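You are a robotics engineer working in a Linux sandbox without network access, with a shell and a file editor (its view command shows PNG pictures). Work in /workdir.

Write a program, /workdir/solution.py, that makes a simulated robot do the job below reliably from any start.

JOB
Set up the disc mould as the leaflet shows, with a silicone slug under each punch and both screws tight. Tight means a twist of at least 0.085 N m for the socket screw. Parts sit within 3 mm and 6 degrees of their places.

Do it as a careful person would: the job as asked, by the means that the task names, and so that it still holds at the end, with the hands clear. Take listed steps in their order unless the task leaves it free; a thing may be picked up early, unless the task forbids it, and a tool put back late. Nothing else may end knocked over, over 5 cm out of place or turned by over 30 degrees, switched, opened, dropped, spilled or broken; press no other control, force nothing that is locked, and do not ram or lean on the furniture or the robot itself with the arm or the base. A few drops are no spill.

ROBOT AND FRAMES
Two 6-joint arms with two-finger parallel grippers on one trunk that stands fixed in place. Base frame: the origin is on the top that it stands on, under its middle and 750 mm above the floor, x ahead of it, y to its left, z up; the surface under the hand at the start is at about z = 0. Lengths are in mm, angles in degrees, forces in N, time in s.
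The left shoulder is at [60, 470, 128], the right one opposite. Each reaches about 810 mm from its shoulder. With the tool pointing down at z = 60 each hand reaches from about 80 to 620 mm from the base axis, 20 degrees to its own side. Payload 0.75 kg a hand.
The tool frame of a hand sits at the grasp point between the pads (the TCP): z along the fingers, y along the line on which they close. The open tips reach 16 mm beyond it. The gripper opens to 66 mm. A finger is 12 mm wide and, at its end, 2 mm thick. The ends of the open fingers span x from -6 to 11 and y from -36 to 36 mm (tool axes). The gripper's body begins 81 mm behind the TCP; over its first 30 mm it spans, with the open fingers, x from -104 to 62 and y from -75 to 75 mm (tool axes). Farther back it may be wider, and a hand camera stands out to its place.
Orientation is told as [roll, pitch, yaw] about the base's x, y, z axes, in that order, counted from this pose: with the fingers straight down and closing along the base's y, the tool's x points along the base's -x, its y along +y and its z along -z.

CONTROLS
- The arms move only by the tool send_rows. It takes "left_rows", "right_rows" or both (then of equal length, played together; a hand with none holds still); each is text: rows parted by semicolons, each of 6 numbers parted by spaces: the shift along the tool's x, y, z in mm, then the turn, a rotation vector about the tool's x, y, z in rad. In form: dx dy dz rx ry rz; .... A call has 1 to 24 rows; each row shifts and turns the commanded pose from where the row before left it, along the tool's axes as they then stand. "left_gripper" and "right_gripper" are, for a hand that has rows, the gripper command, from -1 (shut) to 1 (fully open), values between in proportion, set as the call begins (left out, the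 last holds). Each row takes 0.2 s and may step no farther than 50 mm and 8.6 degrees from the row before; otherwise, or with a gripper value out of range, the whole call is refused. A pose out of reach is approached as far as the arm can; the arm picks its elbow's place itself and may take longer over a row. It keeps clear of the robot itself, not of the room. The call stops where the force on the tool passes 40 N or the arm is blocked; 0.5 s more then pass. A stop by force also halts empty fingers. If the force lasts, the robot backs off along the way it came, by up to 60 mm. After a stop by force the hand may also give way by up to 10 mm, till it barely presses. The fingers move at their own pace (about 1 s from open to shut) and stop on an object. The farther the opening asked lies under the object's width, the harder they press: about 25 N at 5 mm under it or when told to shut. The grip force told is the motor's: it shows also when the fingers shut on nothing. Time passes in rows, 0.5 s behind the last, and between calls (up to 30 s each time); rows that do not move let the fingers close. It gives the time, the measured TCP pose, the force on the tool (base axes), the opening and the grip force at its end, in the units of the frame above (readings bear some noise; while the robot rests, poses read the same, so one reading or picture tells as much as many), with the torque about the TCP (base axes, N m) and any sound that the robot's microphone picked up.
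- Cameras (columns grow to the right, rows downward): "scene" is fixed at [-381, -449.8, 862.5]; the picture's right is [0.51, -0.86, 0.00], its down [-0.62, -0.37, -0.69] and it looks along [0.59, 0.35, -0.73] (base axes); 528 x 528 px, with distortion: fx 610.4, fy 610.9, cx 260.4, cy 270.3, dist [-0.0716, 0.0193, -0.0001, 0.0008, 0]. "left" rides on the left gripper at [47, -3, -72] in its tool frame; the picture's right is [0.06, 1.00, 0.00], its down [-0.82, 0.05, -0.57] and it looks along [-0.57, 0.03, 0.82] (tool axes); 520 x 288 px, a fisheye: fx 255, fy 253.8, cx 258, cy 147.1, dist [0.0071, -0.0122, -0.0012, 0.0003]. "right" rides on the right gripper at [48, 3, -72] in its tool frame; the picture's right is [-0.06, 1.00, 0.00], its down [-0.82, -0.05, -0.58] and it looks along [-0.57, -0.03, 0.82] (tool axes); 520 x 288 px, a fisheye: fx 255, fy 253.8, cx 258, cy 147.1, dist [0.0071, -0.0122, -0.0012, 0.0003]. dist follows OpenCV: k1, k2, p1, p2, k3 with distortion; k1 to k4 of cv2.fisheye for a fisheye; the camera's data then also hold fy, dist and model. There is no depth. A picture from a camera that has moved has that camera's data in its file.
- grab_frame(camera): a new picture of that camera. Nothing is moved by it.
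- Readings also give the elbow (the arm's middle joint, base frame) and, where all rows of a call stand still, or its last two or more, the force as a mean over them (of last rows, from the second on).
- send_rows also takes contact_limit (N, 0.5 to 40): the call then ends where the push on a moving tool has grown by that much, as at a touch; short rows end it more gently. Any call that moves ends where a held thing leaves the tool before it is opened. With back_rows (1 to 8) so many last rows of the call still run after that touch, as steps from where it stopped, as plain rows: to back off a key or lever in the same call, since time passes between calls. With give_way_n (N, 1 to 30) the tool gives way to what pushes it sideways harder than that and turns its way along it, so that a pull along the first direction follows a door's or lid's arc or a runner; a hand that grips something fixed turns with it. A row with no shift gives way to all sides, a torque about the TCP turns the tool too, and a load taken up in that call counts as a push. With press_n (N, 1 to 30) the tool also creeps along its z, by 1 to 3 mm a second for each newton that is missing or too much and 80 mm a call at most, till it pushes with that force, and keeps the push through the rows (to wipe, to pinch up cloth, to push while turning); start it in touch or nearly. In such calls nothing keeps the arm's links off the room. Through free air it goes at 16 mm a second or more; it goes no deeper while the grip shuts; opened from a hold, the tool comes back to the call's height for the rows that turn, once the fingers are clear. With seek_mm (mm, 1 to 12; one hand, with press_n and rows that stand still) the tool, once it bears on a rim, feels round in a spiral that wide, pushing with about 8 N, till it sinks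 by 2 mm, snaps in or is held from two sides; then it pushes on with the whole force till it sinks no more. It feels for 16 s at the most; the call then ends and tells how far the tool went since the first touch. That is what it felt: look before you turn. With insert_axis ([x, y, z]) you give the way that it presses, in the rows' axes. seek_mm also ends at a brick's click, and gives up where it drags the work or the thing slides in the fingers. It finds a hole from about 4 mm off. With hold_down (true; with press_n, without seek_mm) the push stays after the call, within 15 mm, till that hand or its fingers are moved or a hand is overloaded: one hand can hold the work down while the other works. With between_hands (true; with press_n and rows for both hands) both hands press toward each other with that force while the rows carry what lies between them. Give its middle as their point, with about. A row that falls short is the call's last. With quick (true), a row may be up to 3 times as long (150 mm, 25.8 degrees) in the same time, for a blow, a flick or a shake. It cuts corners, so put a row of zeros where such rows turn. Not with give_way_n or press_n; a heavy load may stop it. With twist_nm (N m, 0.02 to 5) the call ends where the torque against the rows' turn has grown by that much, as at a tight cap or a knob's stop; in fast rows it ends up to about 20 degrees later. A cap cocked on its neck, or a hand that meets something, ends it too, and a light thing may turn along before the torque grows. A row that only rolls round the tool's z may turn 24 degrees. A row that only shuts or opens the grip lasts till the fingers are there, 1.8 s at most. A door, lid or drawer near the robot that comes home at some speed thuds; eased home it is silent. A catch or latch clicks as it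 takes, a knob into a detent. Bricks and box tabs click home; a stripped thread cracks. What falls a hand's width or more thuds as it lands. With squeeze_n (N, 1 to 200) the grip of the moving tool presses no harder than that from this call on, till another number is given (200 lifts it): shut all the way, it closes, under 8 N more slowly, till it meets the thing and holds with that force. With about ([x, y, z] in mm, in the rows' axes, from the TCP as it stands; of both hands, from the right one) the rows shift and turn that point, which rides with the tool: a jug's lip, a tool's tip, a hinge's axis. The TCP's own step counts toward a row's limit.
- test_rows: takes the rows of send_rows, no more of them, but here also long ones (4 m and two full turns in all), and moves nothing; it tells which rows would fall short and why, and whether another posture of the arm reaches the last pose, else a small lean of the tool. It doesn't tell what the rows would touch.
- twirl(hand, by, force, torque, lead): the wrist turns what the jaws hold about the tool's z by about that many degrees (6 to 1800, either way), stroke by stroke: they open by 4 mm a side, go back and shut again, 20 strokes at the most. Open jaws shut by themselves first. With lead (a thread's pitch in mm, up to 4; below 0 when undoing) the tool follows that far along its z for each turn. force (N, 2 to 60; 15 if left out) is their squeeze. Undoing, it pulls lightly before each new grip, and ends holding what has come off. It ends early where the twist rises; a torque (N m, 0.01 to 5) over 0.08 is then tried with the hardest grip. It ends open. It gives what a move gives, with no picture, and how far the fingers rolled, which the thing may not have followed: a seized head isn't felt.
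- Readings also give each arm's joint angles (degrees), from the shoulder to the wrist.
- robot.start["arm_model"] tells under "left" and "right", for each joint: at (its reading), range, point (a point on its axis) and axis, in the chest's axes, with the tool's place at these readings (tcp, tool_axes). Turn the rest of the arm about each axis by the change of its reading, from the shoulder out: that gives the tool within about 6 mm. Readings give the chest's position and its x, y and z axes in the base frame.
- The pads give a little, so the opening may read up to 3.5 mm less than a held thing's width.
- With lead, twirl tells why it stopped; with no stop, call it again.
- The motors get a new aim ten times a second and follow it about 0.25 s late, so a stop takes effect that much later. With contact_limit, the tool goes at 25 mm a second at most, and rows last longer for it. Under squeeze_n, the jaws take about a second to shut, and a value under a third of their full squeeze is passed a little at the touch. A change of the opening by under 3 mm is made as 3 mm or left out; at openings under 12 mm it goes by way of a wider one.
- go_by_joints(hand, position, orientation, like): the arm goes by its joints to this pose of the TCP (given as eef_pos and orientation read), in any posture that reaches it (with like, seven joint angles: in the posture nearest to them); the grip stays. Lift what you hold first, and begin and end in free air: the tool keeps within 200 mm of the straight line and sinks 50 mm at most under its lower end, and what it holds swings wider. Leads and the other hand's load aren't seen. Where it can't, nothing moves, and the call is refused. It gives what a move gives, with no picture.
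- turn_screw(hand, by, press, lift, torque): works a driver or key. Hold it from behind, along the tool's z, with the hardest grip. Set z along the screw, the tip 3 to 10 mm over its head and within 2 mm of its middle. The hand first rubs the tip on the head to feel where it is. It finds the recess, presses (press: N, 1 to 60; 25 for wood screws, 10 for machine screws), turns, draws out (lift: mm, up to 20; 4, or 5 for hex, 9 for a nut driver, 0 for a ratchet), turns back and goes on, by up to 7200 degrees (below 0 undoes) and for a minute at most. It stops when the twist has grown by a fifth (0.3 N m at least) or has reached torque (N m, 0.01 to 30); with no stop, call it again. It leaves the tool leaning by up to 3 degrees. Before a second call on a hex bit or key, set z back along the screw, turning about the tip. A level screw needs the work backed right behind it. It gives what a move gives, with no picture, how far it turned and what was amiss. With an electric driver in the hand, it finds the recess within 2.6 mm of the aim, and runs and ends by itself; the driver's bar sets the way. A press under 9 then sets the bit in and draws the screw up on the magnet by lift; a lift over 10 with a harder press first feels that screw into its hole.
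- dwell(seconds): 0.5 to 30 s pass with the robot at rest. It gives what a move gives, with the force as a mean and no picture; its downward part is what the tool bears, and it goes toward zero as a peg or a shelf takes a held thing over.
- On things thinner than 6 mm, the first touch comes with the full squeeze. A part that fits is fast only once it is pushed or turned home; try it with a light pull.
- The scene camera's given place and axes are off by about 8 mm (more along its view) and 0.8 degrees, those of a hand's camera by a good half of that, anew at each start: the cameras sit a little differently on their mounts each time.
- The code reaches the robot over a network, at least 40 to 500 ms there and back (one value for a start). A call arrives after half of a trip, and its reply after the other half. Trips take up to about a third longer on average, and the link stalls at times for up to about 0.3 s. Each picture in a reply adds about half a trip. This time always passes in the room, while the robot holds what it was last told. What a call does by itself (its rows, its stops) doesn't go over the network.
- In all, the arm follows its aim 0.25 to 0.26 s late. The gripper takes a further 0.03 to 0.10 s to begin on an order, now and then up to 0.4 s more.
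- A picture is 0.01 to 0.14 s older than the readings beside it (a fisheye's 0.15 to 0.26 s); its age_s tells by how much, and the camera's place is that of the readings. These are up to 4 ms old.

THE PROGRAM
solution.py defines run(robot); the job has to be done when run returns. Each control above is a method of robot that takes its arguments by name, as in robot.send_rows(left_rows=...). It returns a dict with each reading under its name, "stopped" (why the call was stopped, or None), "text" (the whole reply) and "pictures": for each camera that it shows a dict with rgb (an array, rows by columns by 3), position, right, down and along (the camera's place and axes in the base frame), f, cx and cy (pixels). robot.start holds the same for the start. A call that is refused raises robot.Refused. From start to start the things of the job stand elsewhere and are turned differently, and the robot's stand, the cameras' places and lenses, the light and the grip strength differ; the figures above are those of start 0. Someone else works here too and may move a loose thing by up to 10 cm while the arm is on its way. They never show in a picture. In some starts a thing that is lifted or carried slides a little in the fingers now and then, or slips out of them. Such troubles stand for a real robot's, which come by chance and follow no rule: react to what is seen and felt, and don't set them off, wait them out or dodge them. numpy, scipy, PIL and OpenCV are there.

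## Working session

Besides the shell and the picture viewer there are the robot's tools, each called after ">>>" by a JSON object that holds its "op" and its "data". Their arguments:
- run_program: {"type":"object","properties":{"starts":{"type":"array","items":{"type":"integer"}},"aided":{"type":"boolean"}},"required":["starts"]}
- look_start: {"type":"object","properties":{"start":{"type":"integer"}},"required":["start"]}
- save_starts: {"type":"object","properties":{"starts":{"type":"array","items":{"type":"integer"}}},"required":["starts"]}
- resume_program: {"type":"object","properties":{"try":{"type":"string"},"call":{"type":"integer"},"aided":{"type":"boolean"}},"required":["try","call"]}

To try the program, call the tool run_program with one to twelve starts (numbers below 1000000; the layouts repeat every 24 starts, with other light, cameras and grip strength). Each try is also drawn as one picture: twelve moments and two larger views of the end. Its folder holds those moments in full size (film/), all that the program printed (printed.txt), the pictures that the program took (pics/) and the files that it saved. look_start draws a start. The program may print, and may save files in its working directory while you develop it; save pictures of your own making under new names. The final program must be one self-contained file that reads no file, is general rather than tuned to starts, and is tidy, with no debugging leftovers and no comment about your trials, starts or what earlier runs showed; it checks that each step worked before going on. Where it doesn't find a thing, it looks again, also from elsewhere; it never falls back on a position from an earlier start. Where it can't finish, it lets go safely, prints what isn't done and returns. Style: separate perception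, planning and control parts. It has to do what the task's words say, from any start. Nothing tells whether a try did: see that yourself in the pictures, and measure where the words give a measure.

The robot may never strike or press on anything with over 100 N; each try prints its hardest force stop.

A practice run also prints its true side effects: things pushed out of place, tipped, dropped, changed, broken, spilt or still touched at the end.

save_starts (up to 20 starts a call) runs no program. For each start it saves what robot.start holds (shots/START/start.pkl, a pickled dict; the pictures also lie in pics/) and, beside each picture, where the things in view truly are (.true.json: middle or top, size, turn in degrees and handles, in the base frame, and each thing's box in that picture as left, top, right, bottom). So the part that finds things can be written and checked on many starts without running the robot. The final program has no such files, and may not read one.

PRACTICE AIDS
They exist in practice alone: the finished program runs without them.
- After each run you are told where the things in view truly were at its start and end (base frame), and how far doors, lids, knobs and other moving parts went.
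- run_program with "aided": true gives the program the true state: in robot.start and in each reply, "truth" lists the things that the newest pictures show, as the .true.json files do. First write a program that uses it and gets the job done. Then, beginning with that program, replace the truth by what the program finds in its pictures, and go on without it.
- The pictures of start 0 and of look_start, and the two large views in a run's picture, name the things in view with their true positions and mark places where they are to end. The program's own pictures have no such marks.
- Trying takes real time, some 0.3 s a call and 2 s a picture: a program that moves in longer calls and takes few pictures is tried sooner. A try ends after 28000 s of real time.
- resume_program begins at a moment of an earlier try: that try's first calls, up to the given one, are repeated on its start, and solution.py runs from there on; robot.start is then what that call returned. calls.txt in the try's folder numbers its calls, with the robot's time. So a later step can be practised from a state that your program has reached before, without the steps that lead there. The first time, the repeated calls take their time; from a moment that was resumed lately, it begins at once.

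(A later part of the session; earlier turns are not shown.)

>>> {"op": "run_program", "data": {"starts": [124,125,126,127,128,129,130,131,132,133,134,135], "aided": true}}

```text
start 124: the program ran to its end; ended at 2943 s after 1914 calls; force stops 0; side effects: none; picture: runs/049_start124/film.png
truly, at the start (base frame, mm): mould bolster middle [190.0, -39.0, 14.0], turned -77.0 degrees; cavity insert middle [-5.0, 119.0, 20.0], turned -94.0 degrees; silicone slug middle [154.0, -258.0, 6.0], turned -85.0 degrees; brass punch middle [95.0, -199.0, 14.0], turned -80.0 degrees; cavity insert middle [61.0, 94.0, 20.0], turned -80.0 degrees; silicone slug middle [94.0, -247.0, 6.0], turned -107.0 degrees; brass punch middle [108.0, -292.0, 14.0], turned -63.0 degrees; cavity insert middle [-5.0, 166.0, 20.0], turned -90.0 degrees; silicone slug middle [204.0, -313.0, 6.0], turned -122.0 degrees; brass punch middle [125.0, -354.0, 14.0], turned -83.0 degrees; retainer plate middle [136.0, 227.0, 6.0], turned -96.0 degrees; press plate middle [238.0, 187.0, 6.0], turned -110.0 degrees; guide pillar middle [301.0, -296.0, 44.0], turned -87.0 degrees; guide pillar middle [304.0, -345.0, 44.0], turned -87.0 degrees; stem thermometer middle [307.0, -403.0, 28.0], turned -87.0 degrees; socket screw middle [296.0, -206.0, 26.0], turned -87.0 degrees
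truly, at the end (base frame, mm): mould bolster middle [190.0, -38.0, 14.0], turned -77.0 degrees; retainer plate middle [188.0, -27.0, 34.0], turned -77.0 degrees; press plate middle [187.0, -27.0, 74.0], turned 103.0 degrees; guide pillar middle [185.0, 42.0, 50.0], turned -46.0 degrees; guide pillar middle [190.0, -96.0, 50.0], turned -44.0 degrees; stem thermometer middle [210.0, -124.0, 34.0], turned 0.0 degrees; pin holder middle [302.0, -306.0, 13.0], turned -87.0 degrees; key rest middle [13.0, -220.0, 8.0], turned -61.0 degrees; hex key middle [4.0, -199.0, 19.0], turned -48.0 degrees; stock carton middle [547.0, 411.0, 50.0], turned -93.0 degrees; leaflet middle [465.0, 84.0, 133.0], turned -81.0 degrees
 2:seat.. 4:seat.... 5:seat.... 13:seat... 14:seat. 17:seat 19:seat.. 20:lift

start 125: the program ran to its end; ended at 2498 s after 1567 calls; force stops 0; side effects: none; picture: runs/049_start125/film.png
truly, at the start (base frame, mm): mould bolster middle [213.0, -67.0, 14.0], turned -90.0 degrees; cavity insert middle [22.0, 91.0, 20.0], turned -124.0 degrees; silicone slug middle [145.0, -238.0, 6.0], turned -62.0 degrees; brass punch middle [103.0, -121.0, 14.0], turned -52.0 degrees; cavity insert middle [-11.0, 182.0, 20.0], turned -65.0 degrees; silicone slug middle [220.0, -193.0, 6.0], turned -94.0 degrees; brass punch middle [134.0, -293.0, 14.0], turned -110.0 degrees; cavity insert middle [52.0, 248.0, 20.0], turned -63.0 degrees; silicone slug middle [242.0, -278.0, 6.0], turned -123.0 degrees; brass punch middle [82.0, -339.0, 14.0], turned -85.0 degrees; retainer plate middle [160.0, 132.0, 6.0], turned -77.0 degrees; press plate middle [295.0, 213.0, 6.0], turned -68.0 degrees; guide pillar middle [295.0, -250.0, 44.0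], turned -88.0 degrees; guide pillar middle [297.0, -300.0, 44.0], turned -88.0 degrees; stem thermometer middle [299.0, -358.0, 28.0], turned -88.0 degrees; socket screw middle [292.0, -160.0, 26.0], turned -88.0 degrees
truly, at the end (base frame, mm): mould bolster middle [213.0, -67.0, 14.0], turned -90.0 degrees; brass punch middle [82.0, -339.0, 14.0], turned -85.0 degrees; retainer plate middle [213.0, -55.0, 34.0], turned -90.0 degrees; press plate middle [214.0, -54.0, 74.0], turned -90.0 degrees; guide pillar middle [227.0, 13.0, 50.0], turned -74.0 degrees; guide pillar middle [199.0, -123.0, 50.0], turned 20.0 degrees; stem thermometer middle [213.0, -154.0, 34.0], turned -42.0 degrees; pin holder middle [295.0, -261.0, 13.0], turned -88.0 degrees; leaflet middle [500.0, -109.0, 133.0], turned -80.0 degrees; stock carton middle [547.0, 411.0, 50.0], turned -93.0 degrees; key rest middle [4.0, -189.0, 8.0], turned -103.0 degrees; hex key middle [9.0, -170.0, 19.0], turned -103.0 degrees
 2:seat. 7:lift 12:seat.........END13 18:lift 20:lift..

start 126: the program ran to its end; ended at 3105 s after 2048 calls; force stops 0; side effects: none; picture: runs/049_start126/film.png
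truly, at the start (base frame, mm): mould bolster middle [151.0, -43.0, 14.0], turned -76.0 degrees; cavity insert middle [30.0, 108.0, 20.0], turned -91.0 degrees; silicone slug middle [338.0, -135.0, 6.0], turned -58.0 degrees; brass punch middle [60.0, -122.0, 14.0], turned -88.0 degrees; cavity insert middle [6.0, 183.0, 20.0], turned -85.0 degrees; silicone slug middle [144.0, -320.0, 6.0], turned -81.0 degrees; brass punch middle [35.0, -184.0, 14.0], turned -62.0 degrees; cavity insert middle [50.0, 257.0, 20.0], turned -87.0 degrees; silicone slug middle [98.0, -313.0, 6.0], turned -109.0 degrees; brass punch middle [250.0, -286.0, 14.0], turned -67.0 degrees; retainer plate middle [158.0, 181.0, 6.0], turned -71.0 degrees; press plate middle [287.0, 124.0, 6.0], turned -100.0 degrees; guide pillar middle [330.0, -286.0, 44.0], turned -91.0 degrees; guide pillar middle [329.0, -336.0, 44.0], turned -91.0 degrees; stem thermometer middle [328.0, -394.0, 28.0], turned -91.0 degrees; socket screw middle [332.0, -196.0, 26.0], turned -91.0 degrees
truly, at the end (base frame, mm): mould bolster middle [151.0, -43.0, 14.0], turned -76.0 degrees; retainer plate middle [148.0, -31.0, 34.0], turned -76.0 degrees; press plate middle [148.0, -31.0, 74.0], turned -76.0 degrees; guide pillar middle [151.0, -100.0, 50.0], turned -43.0 degrees; guide pillar middle [144.0, 38.0, 50.0], turned -72.0 degrees; stem thermometer middle [171.0, -128.0, 34.0], turned 93.0 degrees; socket screw middle [341.0, -202.0, 30.0], turned -134.0 degrees; pin holder middle [330.0, -296.0, 13.0], turned -91.0 degrees; key rest middle [29.0, -312.0, 8.0], turned -72.0 degrees; hex key middle [23.0, -293.0, 19.0], turned -72.0 degrees; stock carton middle [547.0, 411.0, 50.0], turned -93.0 degrees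; leaflet middle [496.0, -66.0, 133.0], turned -97.0 degrees
 3:seat.... 4:seat.. 5:lift.........END7 13:seat. 16:seat. 17:lift. 20:lift.

start 127: the program ran to its end; ended at 1076 s after 549 calls; force stops 2, the hardest at 47 N; side effects: none; picture: runs/049_start127/film.png
truly, at the start (base frame, mm): mould bolster middle [140.0, -82.0, 14.0], turned -120.0 degrees; cavity insert middle [14.0, 95.0, 20.0], turned -124.0 degrees; silicone slug middle [254.0, -186.0, 6.0], turned -66.0 degrees; brass punch middle [248.0, -231.0, 14.0], turned -86.0 degrees; cavity insert middle [46.0, 185.0, 20.0], turned -81.0 degrees; silicone slug middle [152.0, -228.0, 6.0], turned -79.0 degrees; brass punch middle [109.0, -250.0, 14.0], turned -119.0 degrees; cavity insert middle [38.0, 246.0, 20.0], turned -102.0 degrees; silicone slug middle [150.0, -273.0, 6.0], turned -85.0 degrees; brass punch middle [113.0, -343.0, 14.0], turned -99.0 degrees; retainer plate middle [130.0, 151.0, 6.0], turned -104.0 degrees; press plate middle [233.0, 231.0, 6.0], turned -99.0 degrees; guide pillar middle [312.0, -306.0, 44.0], turned -88.0 degrees; guide pillar middle [314.0, -356.0, 44.0], turned -88.0 degrees; stem thermometer middle [316.0, -414.0, 28.0], turned -88.0 degrees; socket screw middle [308.0, -216.0, 26.0], turned -88.0 degrees
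truly, at the end (base frame, mm): mould bolster middle [140.0, -82.0, 14.0], turned -120.0 degrees; cavity insert middle [34.0, 161.0, 20.0], turned -164.0 degrees; silicone slug middle [254.0, -186.0, 6.0], turned -66.0 degrees; brass punch middle [248.0, -231.0, 14.0], turned -86.0 degrees; cavity insert middle [128.0, -104.0, 30.0], turned -62.0 degrees; silicone slug middle [152.0, -228.0, 6.0], turned -79.0 degrees; brass punch middle [109.0, -250.0, 14.0], turned -119.0 degrees; cavity insert middle [333.0, 362.0, 20.0], turned -75.0 degrees; silicone slug middle [150.0, -273.0, 6.0], turned -85.0 degrees; brass punch middle [113.0, -343.0, 14.0], turned -99.0 degrees; retainer plate middle [130.0, 151.0, 6.0], turned -104.0 degrees; press plate middle [233.0, 231.0, 6.0], turned -99.0 degrees; guide pillar middle [312.0, -306.0, 44.0], turned -88.0 degrees; guide pillar middle [314.0, -356.0, 44.0], turned -88.0 degrees; stem thermometer middle [316.0, -414.0, 28.0], turned -88.0 degrees; socket screw middle [308.0, -216.0, 26.0], turned -88.0 degrees
 2:seat.....END2

start 128: the program ran to its end; ended at 3251 s after 2390 calls; force stops 0; side effects: none; picture: runs/049_start128/film.png
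truly, at the start (base frame, mm): mould bolster middle [166.0, 29.0, 14.0], turned -88.0 degrees; cavity insert middle [72.0, 83.0, 20.0], turned -127.0 degrees; silicone slug middle [159.0, -158.0, 6.0], turned -95.0 degrees; brass punch middle [117.0, -122.0, 14.0], turned -71.0 degrees; cavity insert middle [67.0, 200.0, 20.0], turned -122.0 degrees; silicone slug middle [141.0, -219.0, 6.0], turned -97.0 degrees; brass punch middle [196.0, -113.0, 14.0], turned -75.0 degrees; cavity insert middle [59.0, 322.0, 20.0], turned -52.0 degrees; silicone slug middle [95.0, -170.0, 6.0], turned -93.0 degrees; brass punch middle [99.0, -269.0, 14.0], turned -71.0 degrees; retainer plate middle [135.0, 280.0, 6.0], turned -94.0 degrees; press plate middle [252.0, 267.0, 6.0], turned -92.0 degrees; guide pillar middle [297.0, -271.0, 44.0], turned -91.0 degrees; guide pillar middle [296.0, -321.0, 44.0], turned -91.0 degrees; stem thermometer middle [295.0, -379.0, 28.0], turned -91.0 degrees; socket screw middle [298.0, -181.0, 26.0], turned -91.0 degrees
truly, at the end (base frame, mm): mould bolster middle [165.0, 29.0, 14.0], turned -88.0 degrees; cavity insert middle [167.0, 5.0, 30.0], turned -89.0 degrees; brass punch middle [369.0, -37.0, 11.0], turned -105.0 degrees; cavity insert middle [165.0, 41.0, 30.0], turned -94.0 degrees; cavity insert middle [163.0, 76.0, 30.0], turned -32.0 degrees; retainer plate middle [165.0, 41.0, 34.0], turned -87.0 degrees; press plate middle [164.0, 40.0, 74.0], turned -88.0 degrees; guide pillar middle [155.0, -28.0, 50.0], turned -58.0 degrees; guide pillar middle [175.0, 109.0, 50.0], turned -60.0 degrees; stem thermometer middle [170.0, -59.0, 34.0], turned -17.0 degrees; socket screw middle [149.0, 108.0, 39.0], turned -63.0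 degrees; pin holder middle [297.0, -281.0, 13.0], turned -91.0 degrees; leaflet middle [469.0, 126.0, 133.0], turned -78.0 degrees; key rest middle [17.0, -166.0, 8.0], turned -104.0 degrees; hex key middle [22.0, -146.0, 19.0], turned -104.0 degrees
. 1:seat. 7:lift. 12:seat.... 15:seat.......END15 18:seat. 20:lift.

start 129: the program ran to its end; ended at 4059 s after 2344 calls; force stops 0; side effects: none; picture: runs/049_start129/film.png
truly, at the start (base frame, mm): mould bolster middle [165.0, -73.0, 14.0], turned -124.0 degrees; cavity insert middle [67.0, 128.0, 20.0], turned -96.0 degrees; silicone slug middle [301.0, -155.0, 6.0], turned -110.0 degrees; brass punch middle [151.0, -212.0, 14.0], turned -89.0 degrees; cavity insert middle [-4.0, 205.0, 20.0], turned -111.0 degrees; silicone slug middle [134.0, -317.0, 6.0], turned -121.0 degrees; brass punch middle [43.0, -307.0, 14.0], turned -78.0 degrees; cavity insert middle [49.0, 290.0, 20.0], turned -100.0 degrees; silicone slug middle [200.0, -240.0, 6.0], turned -98.0 degrees; brass punch middle [122.0, -262.0, 14.0], turned -101.0 degrees; retainer plate middle [151.0, 209.0, 6.0], turned -107.0 degrees; press plate middle [259.0, 199.0, 6.0], turned -102.0 degrees; guide pillar middle [279.0, -335.0, 44.0], turned -87.0 degrees; guide pillar middle [282.0, -385.0, 44.0], turned -87.0 degrees; stem thermometer middle [285.0, -443.0, 28.0], turned -87.0 degrees; socket screw middle [274.0, -245.0, 26.0], turned -87.0 degrees
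truly, at the end (base frame, mm): mould bolster middle [165.0, -73.0, 14.0], turned -124.0 degrees; cavity insert middle [193.0, -33.0, 30.0], turned 135.0 degrees; brass punch middle [245.0, -139.0, 14.0], turned -42.0 degrees; cavity insert middle [152.0, -92.0, 30.0], turned -93.0 degrees; cavity insert middle [173.0, -63.0, 30.0], turned -109.0 degrees; retainer plate middle [172.0, -63.0, 34.0], turned -124.0 degrees; press plate middle [172.0, -63.0, 74.0], turned -124.0 degrees; guide pillar middle [123.0, -112.0, 50.0], turned -140.0 degrees; guide pillar middle [221.0, -14.0, 50.0], turned -45.0 degrees; stem thermometer middle [116.0, -145.0, 34.0], turned -45.0 degrees; socket screw middle [200.0, 2.0, 39.0], turned -70.0 degrees; pin holder middle [279.0, -345.0, 13.0], turned -87.0 degrees; key rest middle [14.0, -224.0, 8.0], turned -108.0 degrees; hex key middle [20.0, -205.0, 19.0], turned -108.0 degrees; leaflet middle [464.0, -36.0, 133.0], turned -84.0 degrees
 3:seat.... 5:seat.........END7 12:seat 14:seat..END16 17:lift 20:lift

start 130: the program ran to its end; ended at 4022 s after 2510 calls; force stops 2, the hardest at 40 N; side effects: none; picture: runs/049_start130/film.png
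truly, at the start (base frame, mm): mould bolster middle [165.0, -27.0, 14.0], turned -94.0 degrees; cavity insert middle [83.0, 37.0, 20.0], turned -94.0 degrees; silicone slug middle [108.0, -243.0, 6.0], turned -56.0 degrees; brass punch middle [77.0, -150.0, 14.0], turned -115.0 degrees; cavity insert middle [78.0, 195.0, 20.0], turned -130.0 degrees; silicone slug middle [214.0, -180.0, 6.0], turned -64.0 degrees; brass punch middle [162.0, -187.0, 14.0], turned -100.0 degrees; cavity insert middle [20.0, 269.0, 20.0], turned -74.0 degrees; silicone slug middle [195.0, -268.0, 6.0], turned -64.0 degrees; brass punch middle [1.0, -274.0, 14.0], turned -73.0 degrees; retainer plate middle [151.0, 174.0, 6.0], turned -85.0 degrees; press plate middle [271.0, 194.0, 6.0], turned -88.0 degrees; guide pillar middle [282.0, -322.0, 44.0], turned -88.0 degrees; guide pillar middle [284.0, -372.0, 44.0], turned -88.0 degrees; stem thermometer middle [286.0, -430.0, 28.0], turned -88.0 degrees; socket screw middle [279.0, -232.0, 26.0], turned -88.0 degrees
truly, at the end (base frame, mm): mould bolster middle [165.0, -27.0, 14.0], turned -94.0 degrees; retainer plate middle [166.0, -14.0, 34.0], turned -95.0 degrees; press plate middle [166.0, -14.0, 74.0], turned -94.0 degrees; guide pillar middle [154.0, -92.0, 46.0], turned 141.0 degrees; guide pillar middle [184.0, 53.0, 50.0], turned -33.0 degrees; stem thermometer middle [184.0, -203.0, 24.0], turned -167.0 degrees; pin holder middle [282.0, -332.0, 13.0], turned -88.0 degrees; key rest middle [59.0, -307.0, 8.0], turned -92.0 degrees; hex key middle [60.0, -287.0, 19.0], turned -92.0 degrees; stock carton middle [547.0, 411.0, 50.0], turned -93.0 degrees; leaflet middle [430.0, -54.0, 133.0], turned -92.0 degrees
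. 1:seat. 7:lift.... 12:seat... 14:seat.. 17:lift.......END18 20:seat.......END20

start 131: the program ran to its end; ended at 2919 s after 1926 calls; force stops 0; side effects: none; picture: runs/049_start131/film.png
truly, at the start (base frame, mm): mould bolster middle [202.0, -65.0, 14.0], turned -92.0 degrees; cavity insert middle [47.0, 83.0, 20.0], turned -129.0 degrees; silicone slug middle [120.0, -201.0, 6.0], turned -53.0 degrees; brass punch middle [106.0, -148.0, 14.0], turned -97.0 degrees; cavity insert middle [86.0, 200.0, 20.0], turned -91.0 degrees; silicone slug middle [197.0, -199.0, 6.0], turned -88.0 degrees; cavity insert middle [32.0, 212.0, 20.0], turned -72.0 degrees; silicone slug middle [159.0, -374.0, 6.0], turned -64.0 degrees; brass punch middle [241.0, -280.0, 14.0], turned -84.0 degrees; retainer plate middle [149.0, 133.0, 6.0], turned -94.0 degrees; press plate middle [277.0, 134.0, 6.0], turned -116.0 degrees; guide pillar middle [310.0, -247.0, 44.0], turned -80.0 degrees; guide pillar middle [318.0, -296.0, 44.0], turned -80.0 degrees; stem thermometer middle [328.0, -354.0, 28.0], turned -80.0 degrees; socket screw middle [295.0, -158.0, 26.0], turned -80.0 degrees; socket screw middle [302.0, -200.0, 26.0], turned -80.0 degrees
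truly, at the end (base frame, mm): mould bolster middle [202.0, -65.0, 14.0], turned -92.0 degrees; retainer plate middle [203.0, -53.0, 34.0], turned -92.0 degrees; press plate middle [202.0, -53.0, 74.0], turned 89.0 degrees; guide pillar middle [218.0, 14.0, 50.0], turned -69.0 degrees; guide pillar middle [187.0, -121.0, 50.0], turned 70.0 degrees; stem thermometer middle [200.0, -153.0, 34.0], turned 75.0 degrees; pin holder middle [314.0, -256.0, 13.0], turned -81.0 degrees; hex key middle [33.0, -308.0, 19.0], turned -117.0 degrees; key rest middle [24.0, -326.0, 8.0], turned -117.0 degrees; stock carton middle [547.0, 411.0, 50.0], turned -93.0 degrees; leaflet middle [497.0, -111.0, 133.0], turned -89.0 degrees
 3:seat. 7:lift... 11:seat.. 16:seat. 18:seat. 19:seat.. 20:seat..

start 132: the program ran to its end; ended at 5104 s after 3208 calls; force stops 0; side effects: none; picture: runs/049_start132/film.png
truly, at the start (base frame, mm): mould bolster middle [138.0, -34.0, 14.0], turned -104.0 degrees; cavity insert middle [-60.0, 71.0, 20.0], turned -113.0 degrees; silicone slug middle [120.0, -169.0, 6.0], turned -79.0 degrees; brass punch middle [39.0, -102.0, 14.0], turned -74.0 degrees; cavity insert middle [2.0, 92.0, 20.0], turned -120.0 degrees; silicone slug middle [65.0, -262.0, 6.0], turned -74.0 degrees; brass punch middle [216.0, -216.0, 14.0], turned -82.0 degrees; cavity insert middle [-61.0, 254.0, 20.0], turned -91.0 degrees; silicone slug middle [230.0, -306.0, 6.0], turned -92.0 degrees; brass punch middle [43.0, -218.0, 14.0], turned -69.0 degrees; retainer plate middle [75.0, 256.0, 6.0], turned -89.0 degrees; press plate middle [185.0, 195.0, 6.0], turned -73.0 degrees; guide pillar middle [275.0, -145.0, 44.0], turned -95.0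 degrees; guide pillar middle [271.0, -195.0, 44.0], turned -95.0 degrees; stem thermometer middle [267.0, -252.0, 28.0], turned -95.0 degrees; socket screw middle [283.0, -55.0, 26.0], turned -95.0 degrees
truly, at the end (base frame, mm): mould bolster middle [139.0, -34.0, 14.0], turned -104.0 degrees; cavity insert middle [151.0, 12.0, 30.0], turned 83.0 degrees; cavity insert middle [133.0, -57.0, 30.0], turned -125.0 degrees; retainer plate middle [142.0, -22.0, 34.0], turned 75.0 degrees; press plate middle [142.0, -23.0, 74.0], turned 75.0 degrees; guide pillar middle [113.0, -85.0, 50.0], turned -165.0 degrees; guide pillar middle [147.0, 134.0, 6.0], turned -86.0 degrees; stem thermometer middle [42.0, -159.0, 15.0], turned -75.0 degrees; socket screw middle [145.0, 47.0, 39.0], turned -76.0 degrees; pin holder middle [274.0, -155.0, 13.0], turned -95.0 degrees; stock carton middle [497.0, 461.0, 50.0], turned -93.0 degrees; leaflet middle [450.0, -104.0, 133.0], turned -98.0 degrees; key rest middle [-35.0, -221.0, 8.0], turned -81.0 degrees; hex key middle [-39.0, -202.0, 19.0], turned -81.0 degrees
 1:seat... 4:seat. 5:seat.........END7 13:seat. 14:seat. 17:lift.... 19:seat. 20:seat......END20

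start 133: the program ran to its end; ended at 2204 s after 1346 calls; force stops 0; side effects: none; picture: runs/049_start133/film.png
truly, at the start (base frame, mm): mould bolster middle [150.0, -20.0, 14.0], turned -114.0 degrees; cavity insert middle [29.0, 109.0, 20.0], turned -67.0 degrees; silicone slug middle [293.0, -98.0, 6.0], turned -81.0 degrees; brass punch middle [44.0, -88.0, 14.0], turned -92.0 degrees; cavity insert middle [-12.0, 171.0, 20.0], turned -117.0 degrees; silicone slug middle [234.0, -234.0, 6.0], turned -95.0 degrees; brass punch middle [77.0, -255.0, 14.0], turned -93.0 degrees; cavity insert middle [115.0, 337.0, 20.0], turned -126.0 degrees; silicone slug middle [147.0, -164.0, 6.0], turned -111.0 degrees; brass punch middle [115.0, -302.0, 14.0], turned -68.0 degrees; retainer plate middle [127.0, 214.0, 6.0], turned -101.0 degrees; press plate middle [224.0, 226.0, 6.0], turned -85.0 degrees; guide pillar middle [290.0, -267.0, 44.0], turned -94.0 degrees; guide pillar middle [286.0, -316.0, 44.0], turned -94.0 degrees; stem thermometer middle [281.0, -374.0, 28.0], turned -94.0 degrees; socket screw middle [296.0, -177.0, 26.0], turned -94.0 degrees
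truly, at the end (base frame, mm): mould bolster middle [150.0, -20.0, 14.0], turned -114.0 degrees; cavity insert middle [169.0, 24.0, 30.0], turned -159.0 degrees; brass punch middle [170.0, 25.0, 54.0], turned 123.0 degrees; cavity insert middle [154.0, -9.0, 30.0], turned -134.0 degrees; brass punch middle [154.0, -9.0, 54.0], turned -62.0 degrees; retainer plate middle [155.0, -9.0, 34.0], turned -114.0 degrees; press plate middle [155.0, -9.0, 74.0], turned 66.0 degrees; guide pillar middle [194.0, 47.0, 50.0], turned -80.0 degrees; guide pillar middle [115.0, -66.0, 50.0], turned -80.0 degrees; stem thermometer middle [113.0, -100.0, 34.0], turned -155.0 degrees; socket screw middle [139.0, -77.0, 39.0], turned -3.0 degrees; socket screw middle [170.0, 58.0, 39.0], turned -59.0 degrees; pin holder middle [289.0, -277.0, 13.0], turned -94.0 degrees; leaflet middle [454.0, 81.0, 133.0], turned -83.0 degrees; key rest middle [12.0, -215.0, 8.0], turned -103.0 degrees; hex key middle [17.0, -195.0, 19.0], turned -103.0 degrees
 2:seat. 7:seat. 11:seat. 14:seat. 18:seat. 19:seat.. 20:seat..

start 134: the program ran to its end; ended at 2889 s after 1635 calls; force stops 0; side effects: none; picture: runs/049_start134/film.png
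truly, at the start (base frame, mm): mould bolster middle [178.0, -20.0, 14.0], turned -81.0 degrees; cavity insert middle [106.0, 121.0, 20.0], turned -57.0 degrees; silicone slug middle [203.0, -228.0, 6.0], turned -68.0 degrees; brass punch middle [8.0, -124.0, 14.0], turned -78.0 degrees; cavity insert middle [84.0, 184.0, 20.0], turned -72.0 degrees; silicone slug middle [128.0, -181.0, 6.0], turned -94.0 degrees; brass punch middle [185.0, -171.0, 14.0], turned -115.0 degrees; cavity insert middle [6.0, 279.0, 20.0], turned -99.0 degrees; silicone slug middle [120.0, -321.0, 6.0], turned -69.0 degrees; brass punch middle [142.0, -233.0, 14.0], turned -92.0 degrees; retainer plate middle [187.0, 195.0, 6.0], turned -82.0 degrees; press plate middle [313.0, 82.0, 6.0], turned -57.0 degrees; guide pillar middle [277.0, -214.0, 44.0], turned -96.0 degrees; guide pillar middle [272.0, -264.0, 44.0], turned -96.0 degrees; stem thermometer middle [266.0, -322.0, 28.0], turned -96.0 degrees; socket screw middle [286.0, -125.0, 26.0], turned -96.0 degrees
truly, at the end (base frame, mm): 
. 3:seat. 4:seat..... 5:lift 13:seat. 15:seat.END16 18:seat.. 20:seat.

start 135: the program ran to its end; ended at 3192 s after 1961 calls; force stops 0; side effects: none; picture: runs/049_start135/film.png
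truly, at the start (base frame, mm): mould bolster middle [111.0, -19.0, 14.0], turned -92.0 degrees; cavity insert middle [4.0, 131.0, 20.0], turned -103.0 degrees; silicone slug middle [162.0, -186.0, 6.0], turned -67.0 degrees; brass punch middle [-3.0, -159.0, 14.0], turned -87.0 degrees; cavity insert middle [31.0, 220.0, 20.0], turned -61.0 degrees; silicone slug middle [122.0, -243.0, 6.0], turned -107.0 degrees; brass punch middle [74.0, -215.0, 14.0], turned -84.0 degrees; cavity insert middle [-56.0, 181.0, 20.0], turned -124.0 degrees; silicone slug middle [64.0, -294.0, 6.0], turned -98.0 degrees; brass punch middle [109.0, -340.0, 14.0], turned -72.0 degrees; retainer plate middle [152.0, 207.0, 6.0], turned -101.0 degrees; press plate middle [250.0, 226.0, 6.0], turned -91.0 degrees; guide pillar middle [227.0, -220.0, 44.0], turned -84.0 degrees; guide pillar middle [233.0, -270.0, 44.0], turned -84.0 degrees; stem thermometer middle [238.0, -327.0, 28.0], turned -84.0 degrees; socket screw middle [218.0, -130.0, 26.0], turned -84.0 degrees
truly, at the end (base frame, mm): mould bolster middle [111.0, -19.0, 14.0], turned -92.0 degrees; retainer plate middle [112.0, -7.0, 34.0], turned -92.0 degrees; press plate middle [113.0, -5.0, 74.0], turned -91.0 degrees; guide pillar middle [127.0, 61.0, 50.0], turned -57.0 degrees; guide pillar middle [97.0, -74.0, 50.0], turned 83.0 degrees; stem thermometer middle [108.0, -107.0, 34.0], turned 134.0 degrees; socket screw middle [122.0, -75.0, 39.0], turned -3.0 degrees; pin holder middle [228.0, -230.0, 13.0], turned -84.0 degrees; stock carton middle [497.0, 461.0, 50.0], turned -93.0 degrees; key rest middle [-5.0, -294.0, 8.0], turned -65.0 degrees; hex key middle [-13.0, -276.0, 19.0], turned -65.0 degrees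; leaflet middle [440.0, 47.0, 133.0], turned -93.0 degrees
 2:seat. 4:seat... 7:lift 11:seat... 14:seat. 18:lift 20:lift
```

```bash
cd /workdir; ls; ls src; wc -l src/*; ls runs | tail -20; cat build.sh; cat dev/e31.py
```

```text
__pycache__
build.sh
dev
pics
runs
shots
solution.py
src
start0
tmp
00_head.py
10_shapes.py
20_picture.py
22_calib.py
24_find.py
25_astray.py
26_bench.py
30_kin.py
32_plan.py
34_grasp.py
50_hand.py
52_insert.py
60_fitter.py
70_job.py
90_run.py
   114 src/00_head.py
   328 src/10_shapes.py
   201 src/20_picture.py
   116 src/22_calib.py
   151 src/24_find.py
   216 src/25_astray.py
   396 src/26_bench.py
    92 src/30_kin.py
    94 src/32_plan.py
   446 src/34_grasp.py
   190 src/50_hand.py
   164 src/52_insert.py
   523 src/60_fitter.py
   159 src/70_job.py
    13 src/90_run.py
  3203 total
048_start116
048_start117
048_start118
048_start119
048_start120
048_start121
048_start122
048_start123
049_start124
049_start125
049_start126
049_start127
049_start128
049_start129
049_start130
049_start131
049_start132
049_start133
049_start134
049_start135
#!/bin/bash
# usage: build.sh [dev script]  -> solution.py
cd /workdir
if [ -n "$1" ]; then cat src/[0-8]*.py dev/devlib.py "$1" > solution.py; else cat src/*.py | grep -v '#DEV$' > solution.py; fi
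python -m py_compile solution.py && wc -l solution.py
# forced slips as they come by nature: at the lift, or at the end of the carry. Screws are not turned here.
SAVED=set();PLAN={};RNG=None;NOTE=[]
def checkpoint(job,step,trouble):
    robot=job.hands.of['left'].robot;k=leaflet_steps().index(step);robot.tag='%d %s'%(k,step)
    if not trouble:
        name='state%d_%d.pkl'%(k,robot.n);save_state(job,robot,name)
        if k not in SAVED and k%4==1: finish(job,robot)
        SAVED.add(k)
    if trouble and 'suit its seat' not in str(trouble):
        t=str(trouble);NOTE.append(' %d:%s'%(k,t[5:]) if t.startswith('DROP') else '.')
def finish(job,robot): dump(robot,cal=(job.bench.calibration.errors,job.bench.calibration.mounts),B=job.bench.mould and job.bench.mould.pose)
def drop(hand,tool,kind):
    held=hand.held;lean=pose(PINCH)@pose(rotation=turn(np.radians(RNG.normal(0,(2,3,0)))))@pose(-PINCH)
    hand.slide(tool@lean,8);note('FORCED DROP',kind,held.shape.name,carry(hand.tool,held.place))
    hand.set_opening(held.width+10);hand.rise(35);hand.set_opening(0)
    raise Trouble('DROP '+kind)
def stepno(hand): return int(hand.robot.tag.split()[0] or 0)
_find=Fitter.find_hole
def find_hole(self,seat,over):
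    hand=self.hands.at_work
    if PLAN.get(stepno(hand))=='seat':
        del PLAN[stepno(hand)];self.was_at_seat=True
        first=self.beside(over) if isinstance(seat.shape,Block) else over
        back=(hand.tool[:3,3]-first[:3,3])*(1,1,0);T=shifted(first,back/norm(back)*RNG.uniform(0,1)**1.5*45+RNG.normal(0,2,3)+UP*RNG.uniform(0,8))
        self.hands.travel(shifted(T,UP*12));drop(hand,T,'seat')
    return _find(self,seat,over)
Fitter.find_hole=find_hole
_take=Fitter.take
def take(self,seat,parts,look=True):
    _take(self,seat,parts,look);hand=self.hands.at_work
    if PLAN.get(stepno(hand))=='lift':
        del PLAN[stepno(hand)];drop(hand,shifted(hand.tool,RNG.normal(0,1.5,3)+UP*RNG.uniform(-12,12)),'lift')
Fitter.take=take
def run(robot):
    global RNG
    import traceback
    robot=Spy(robot);job=Job(robot);S=leaflet_steps();robot.tag='0'
    RNG=np.random.default_rng(int(abs(robot.start['right_eef_pos'][0]*100+robot.start['left_eef_pos'][1]*10)))
    for sh in (INSERT,RETAINER,SCREW,SLUG,PUNCH,PILLAR,PRESS_PLATE,THERMOMETER):
        ks=[k for k,s in enumerate(S) if s.action=='set in' and s.seat.shape is sh]
        if not isinstance(sh,Block) or RNG.random()<0.5: PLAN[RNG.choice(ks)]='lift' if sh in RACKED and RNG.random()<0.55 else 'seat'
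    job.done|={s for s in S if s.action in('start','tighten')};job.ATTEMPTS=9
    try:
        while job.open_steps:
            try: job.work()
            except Trouble as e:
                note('END',e);st=job.open_steps[0];NOTE.append('END%d'%S.index(st))
                job.stand_down();job.done.add(st);job.fitter.was_at_seat=False
                if st.seat is None or st.seat.shape in(INSERT,RETAINER): break
                if st.seat.shape is SLUG: job.done|={s for s in S if s.seat and s.seat.shape is PUNCH and s.seat.place==st.seat.place}
        job.stand_down()
    except Exception: note(traceback.format_exc());NOTE.append('CRASH '+robot.tag)
    finally: finish(job,robot);print(''.join(NOTE)[:500])
```

```bash
cd /workdir; cat src/70_job.py src/90_run.py
```

```text
# ======================================================================================================
# The job
# ======================================================================================================

SEATS = ([Seat(INSERT, place, 28.0, 10.0) for place in POCKETS[::-1]]
         + [Seat(RETAINER, PLATE_MIDDLE, 49.6, 28.0)]
         + [Seat(SCREW, place, 40.0, 26.0) for place in SCREW_HOLES]
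         + [Seat(SLUG, place, 49.6, 30.3, fall=14.5) for place in POCKETS]
         + [Seat(PUNCH, place, 49.6, 41.2) for place in POCKETS]
         + [Seat(PILLAR, place, 40.0, 10.0) for place in PILLAR_HOLES]
         + [Seat(PRESS_PLATE, PLATE_MIDDLE, 89.3, 68.0)]
         + [Seat(THERMOMETER, THERMOMETER_HOLE, 28.0, 10.0)])


@dataclass(frozen=True)
class Step:
    action: str
    seat: Seat = None

    def __str__(self):
        if self.seat is None:
            return f"{self.action} the bench"
        return f"{self.action} the {self.seat.shape.name} at {self.seat.place}"


def leaflet_steps():
    """The steps in the leaflet's order. Both screws are started before either is tightened."""
    steps, screws = [Step("survey")], [seat for seat in SEATS if seat.shape is SCREW]
    for seat in SEATS:
        steps += [Step("set in", seat)] + [Step("start", seat)] * (seat in screws)
        if seat is screws[-1]:
            steps += [Step("tighten", screw) for screw in screws[::-1]]
    return steps


class Job:
    """Works through the steps, and recovers from their troubles."""

    ATTEMPTS = 14

    def __init__(self, robot):
        self.bench = Bench(Calibration({side: Arm(side) for side in SIDES}))
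        self.hands = Hands(robot, self.bench)
        self.scout, self.fitter = Scout(self.hands, robot.start), Fitter(self.hands)
        self.members = {}
        self.done = set()

    @property
    def open_steps(self):
        return [step for step in leaflet_steps() if step not in self.done]

    def set_in(self, seat):
        """Gets a part into its seat and sees that it is home. A part that was lost there is looked for first."""
        fitter, felt = self.fitter, False
        if not self.hands.carrier and not fitter.was_at_seat:
            self.fetch(seat)
        if self.hands.carrier:
            felt = fitter.set_in(seat)
        home, cocked = (True, None) if felt and seat.shape is SCREW else self.scout.inspect(seat, felt)
        fitter.was_at_seat = home or cocked is not None
        if cocked:
            fitter.take(seat, [cocked], look=False)
        if not home:
            raise Trouble(f"the {seat.shape.name} is not home")
        if seat.shape is PRESS_PLATE:
            self.centre(seat)
        fitter.was_at_seat = False
        self.members[seat] = Thing(seat.shape, seat.at(seat.home))
        self.bench.mould.members.append(self.members[seat])

    def centre(self, seat):
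        """The pillars have play, so the plate on them is measured, and shifted if it lies off its place."""
        for tolerance in (1.6, 1.9, 2.2, 2.5):
            lying = self.scout.measure(seat)
            if lying is None or norm(lying[:2, 3] - seat.place) < tolerance:
                return
            self.fitter.shift(seat, lying)
        raise Trouble(f"the {seat.shape.name} lies off its place")

    def fetch(self, seat):
        """Takes a part for a seat; before all others one that has fallen onto the mould, where it is in the way."""
        needed = sum(other.shape is seat.shape and other not in self.members for other in SEATS)
        try:
            self.scout.provide(seat.shape, needed)
        except Absent:
            self.fitter.was_at_seat = True
            raise
        spares = self.bench.spares(seat.shape)
        self.fitter.take(seat, [part for part in spares if self.bench.is_on_mould(part)] or spares)

    def doubt(self, seat):
        """Takes back that a seat is filled, until a look shows it to be."""
        self.bench.mould.members.remove(self.members.pop(seat))
        self.done -= {step for step in self.done if step.seat is seat}
        self.fitter.was_at_seat = True
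        self.bench.missed_at = self.bench.mould.place

    def do(self, step):
        if step.action == "survey":
            self.scout.survey()
        elif step.action == "set in":
            self.set_in(step.seat)
        elif step.action == "start":
            self.fitter.start_screw(self.members[step.seat])
        elif not self.fitter.tighten(self.members[step.seat]):
            print(f"Not confirmed: the screw at {step.seat.place} is down, but the fingers slip short of its twist.")
        self.done.add(step)

    def recover(self, step, trouble):
        self.hands.withdraw()
        if isinstance(trouble, MouldMoved):
            self.scout.search_mould()
        if isinstance(trouble, Overturned) and self.hands.carrier:
            self.fitter.turn_over()
        elif isinstance(trouble, Askew) and self.hands.carrier:
            self.fitter.put_down(step.seat)
        if isinstance(trouble, Cornered):
            for part in [part for part in self.bench.loose if part.shape is step.seat.shape][-1:]:
                self.fitter.shove(part)
        if isinstance(trouble, NoSlug):
            self.doubt(next(seat for seat in SEATS if seat.shape is SLUG and seat.place == step.seat.place))
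        if isinstance(trouble, Absent) and step.action == "start":
            self.doubt(step.seat)

    def work(self):
        failures, trouble = Counter(), None
        while self.open_steps:
            step = self.open_steps[0]
            note('==', step, 'recover' if trouble else '')  #DEV
            checkpoint(self, step, trouble)  #DEV
            try:
                if trouble:
                    self.recover(step, trouble)
                else:
                    self.do(step)
                trouble = None
            except TROUBLES as error:
                note('TROUBLE', type(error).__name__, error, '' if isinstance(error, Trouble) else __import__('traceback').format_exc())  #DEV
                trouble = error
                failures[step] += 1
                if failures[step] >= self.ATTEMPTS:
                    raise

    def stand_down(self):
        """Puts down what a hand still holds, and takes the hands clear."""
        for _ in range(3):
            try:
                self.hands.withdraw()
                if self.hands.carrier:
                    self.fitter.put_down(self.open_steps[0].seat)
                self.hands.park()
                return
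            except TROUBLES as trouble:
                print(f"While taking the hands clear: {trouble}.")
        if self.hands.carrier and self.hands.carrier is self.hands.at_work:
            Probe(self.hands.carrier).sink(0)
            self.fitter.let_go()


def run(robot):
    job = Job(robot)
    try:
        job.work()
    except TROUBLES as trouble:
        print(f"Stopped: {trouble}.")
    try:
        job.stand_down()
    except TROUBLES as trouble:
        print(f"The hands are not clear: {trouble}.")
    print("Not done: " + "; ".join(map(str, job.open_steps)) + "." if job.open_steps else "The mould is set up.")
```

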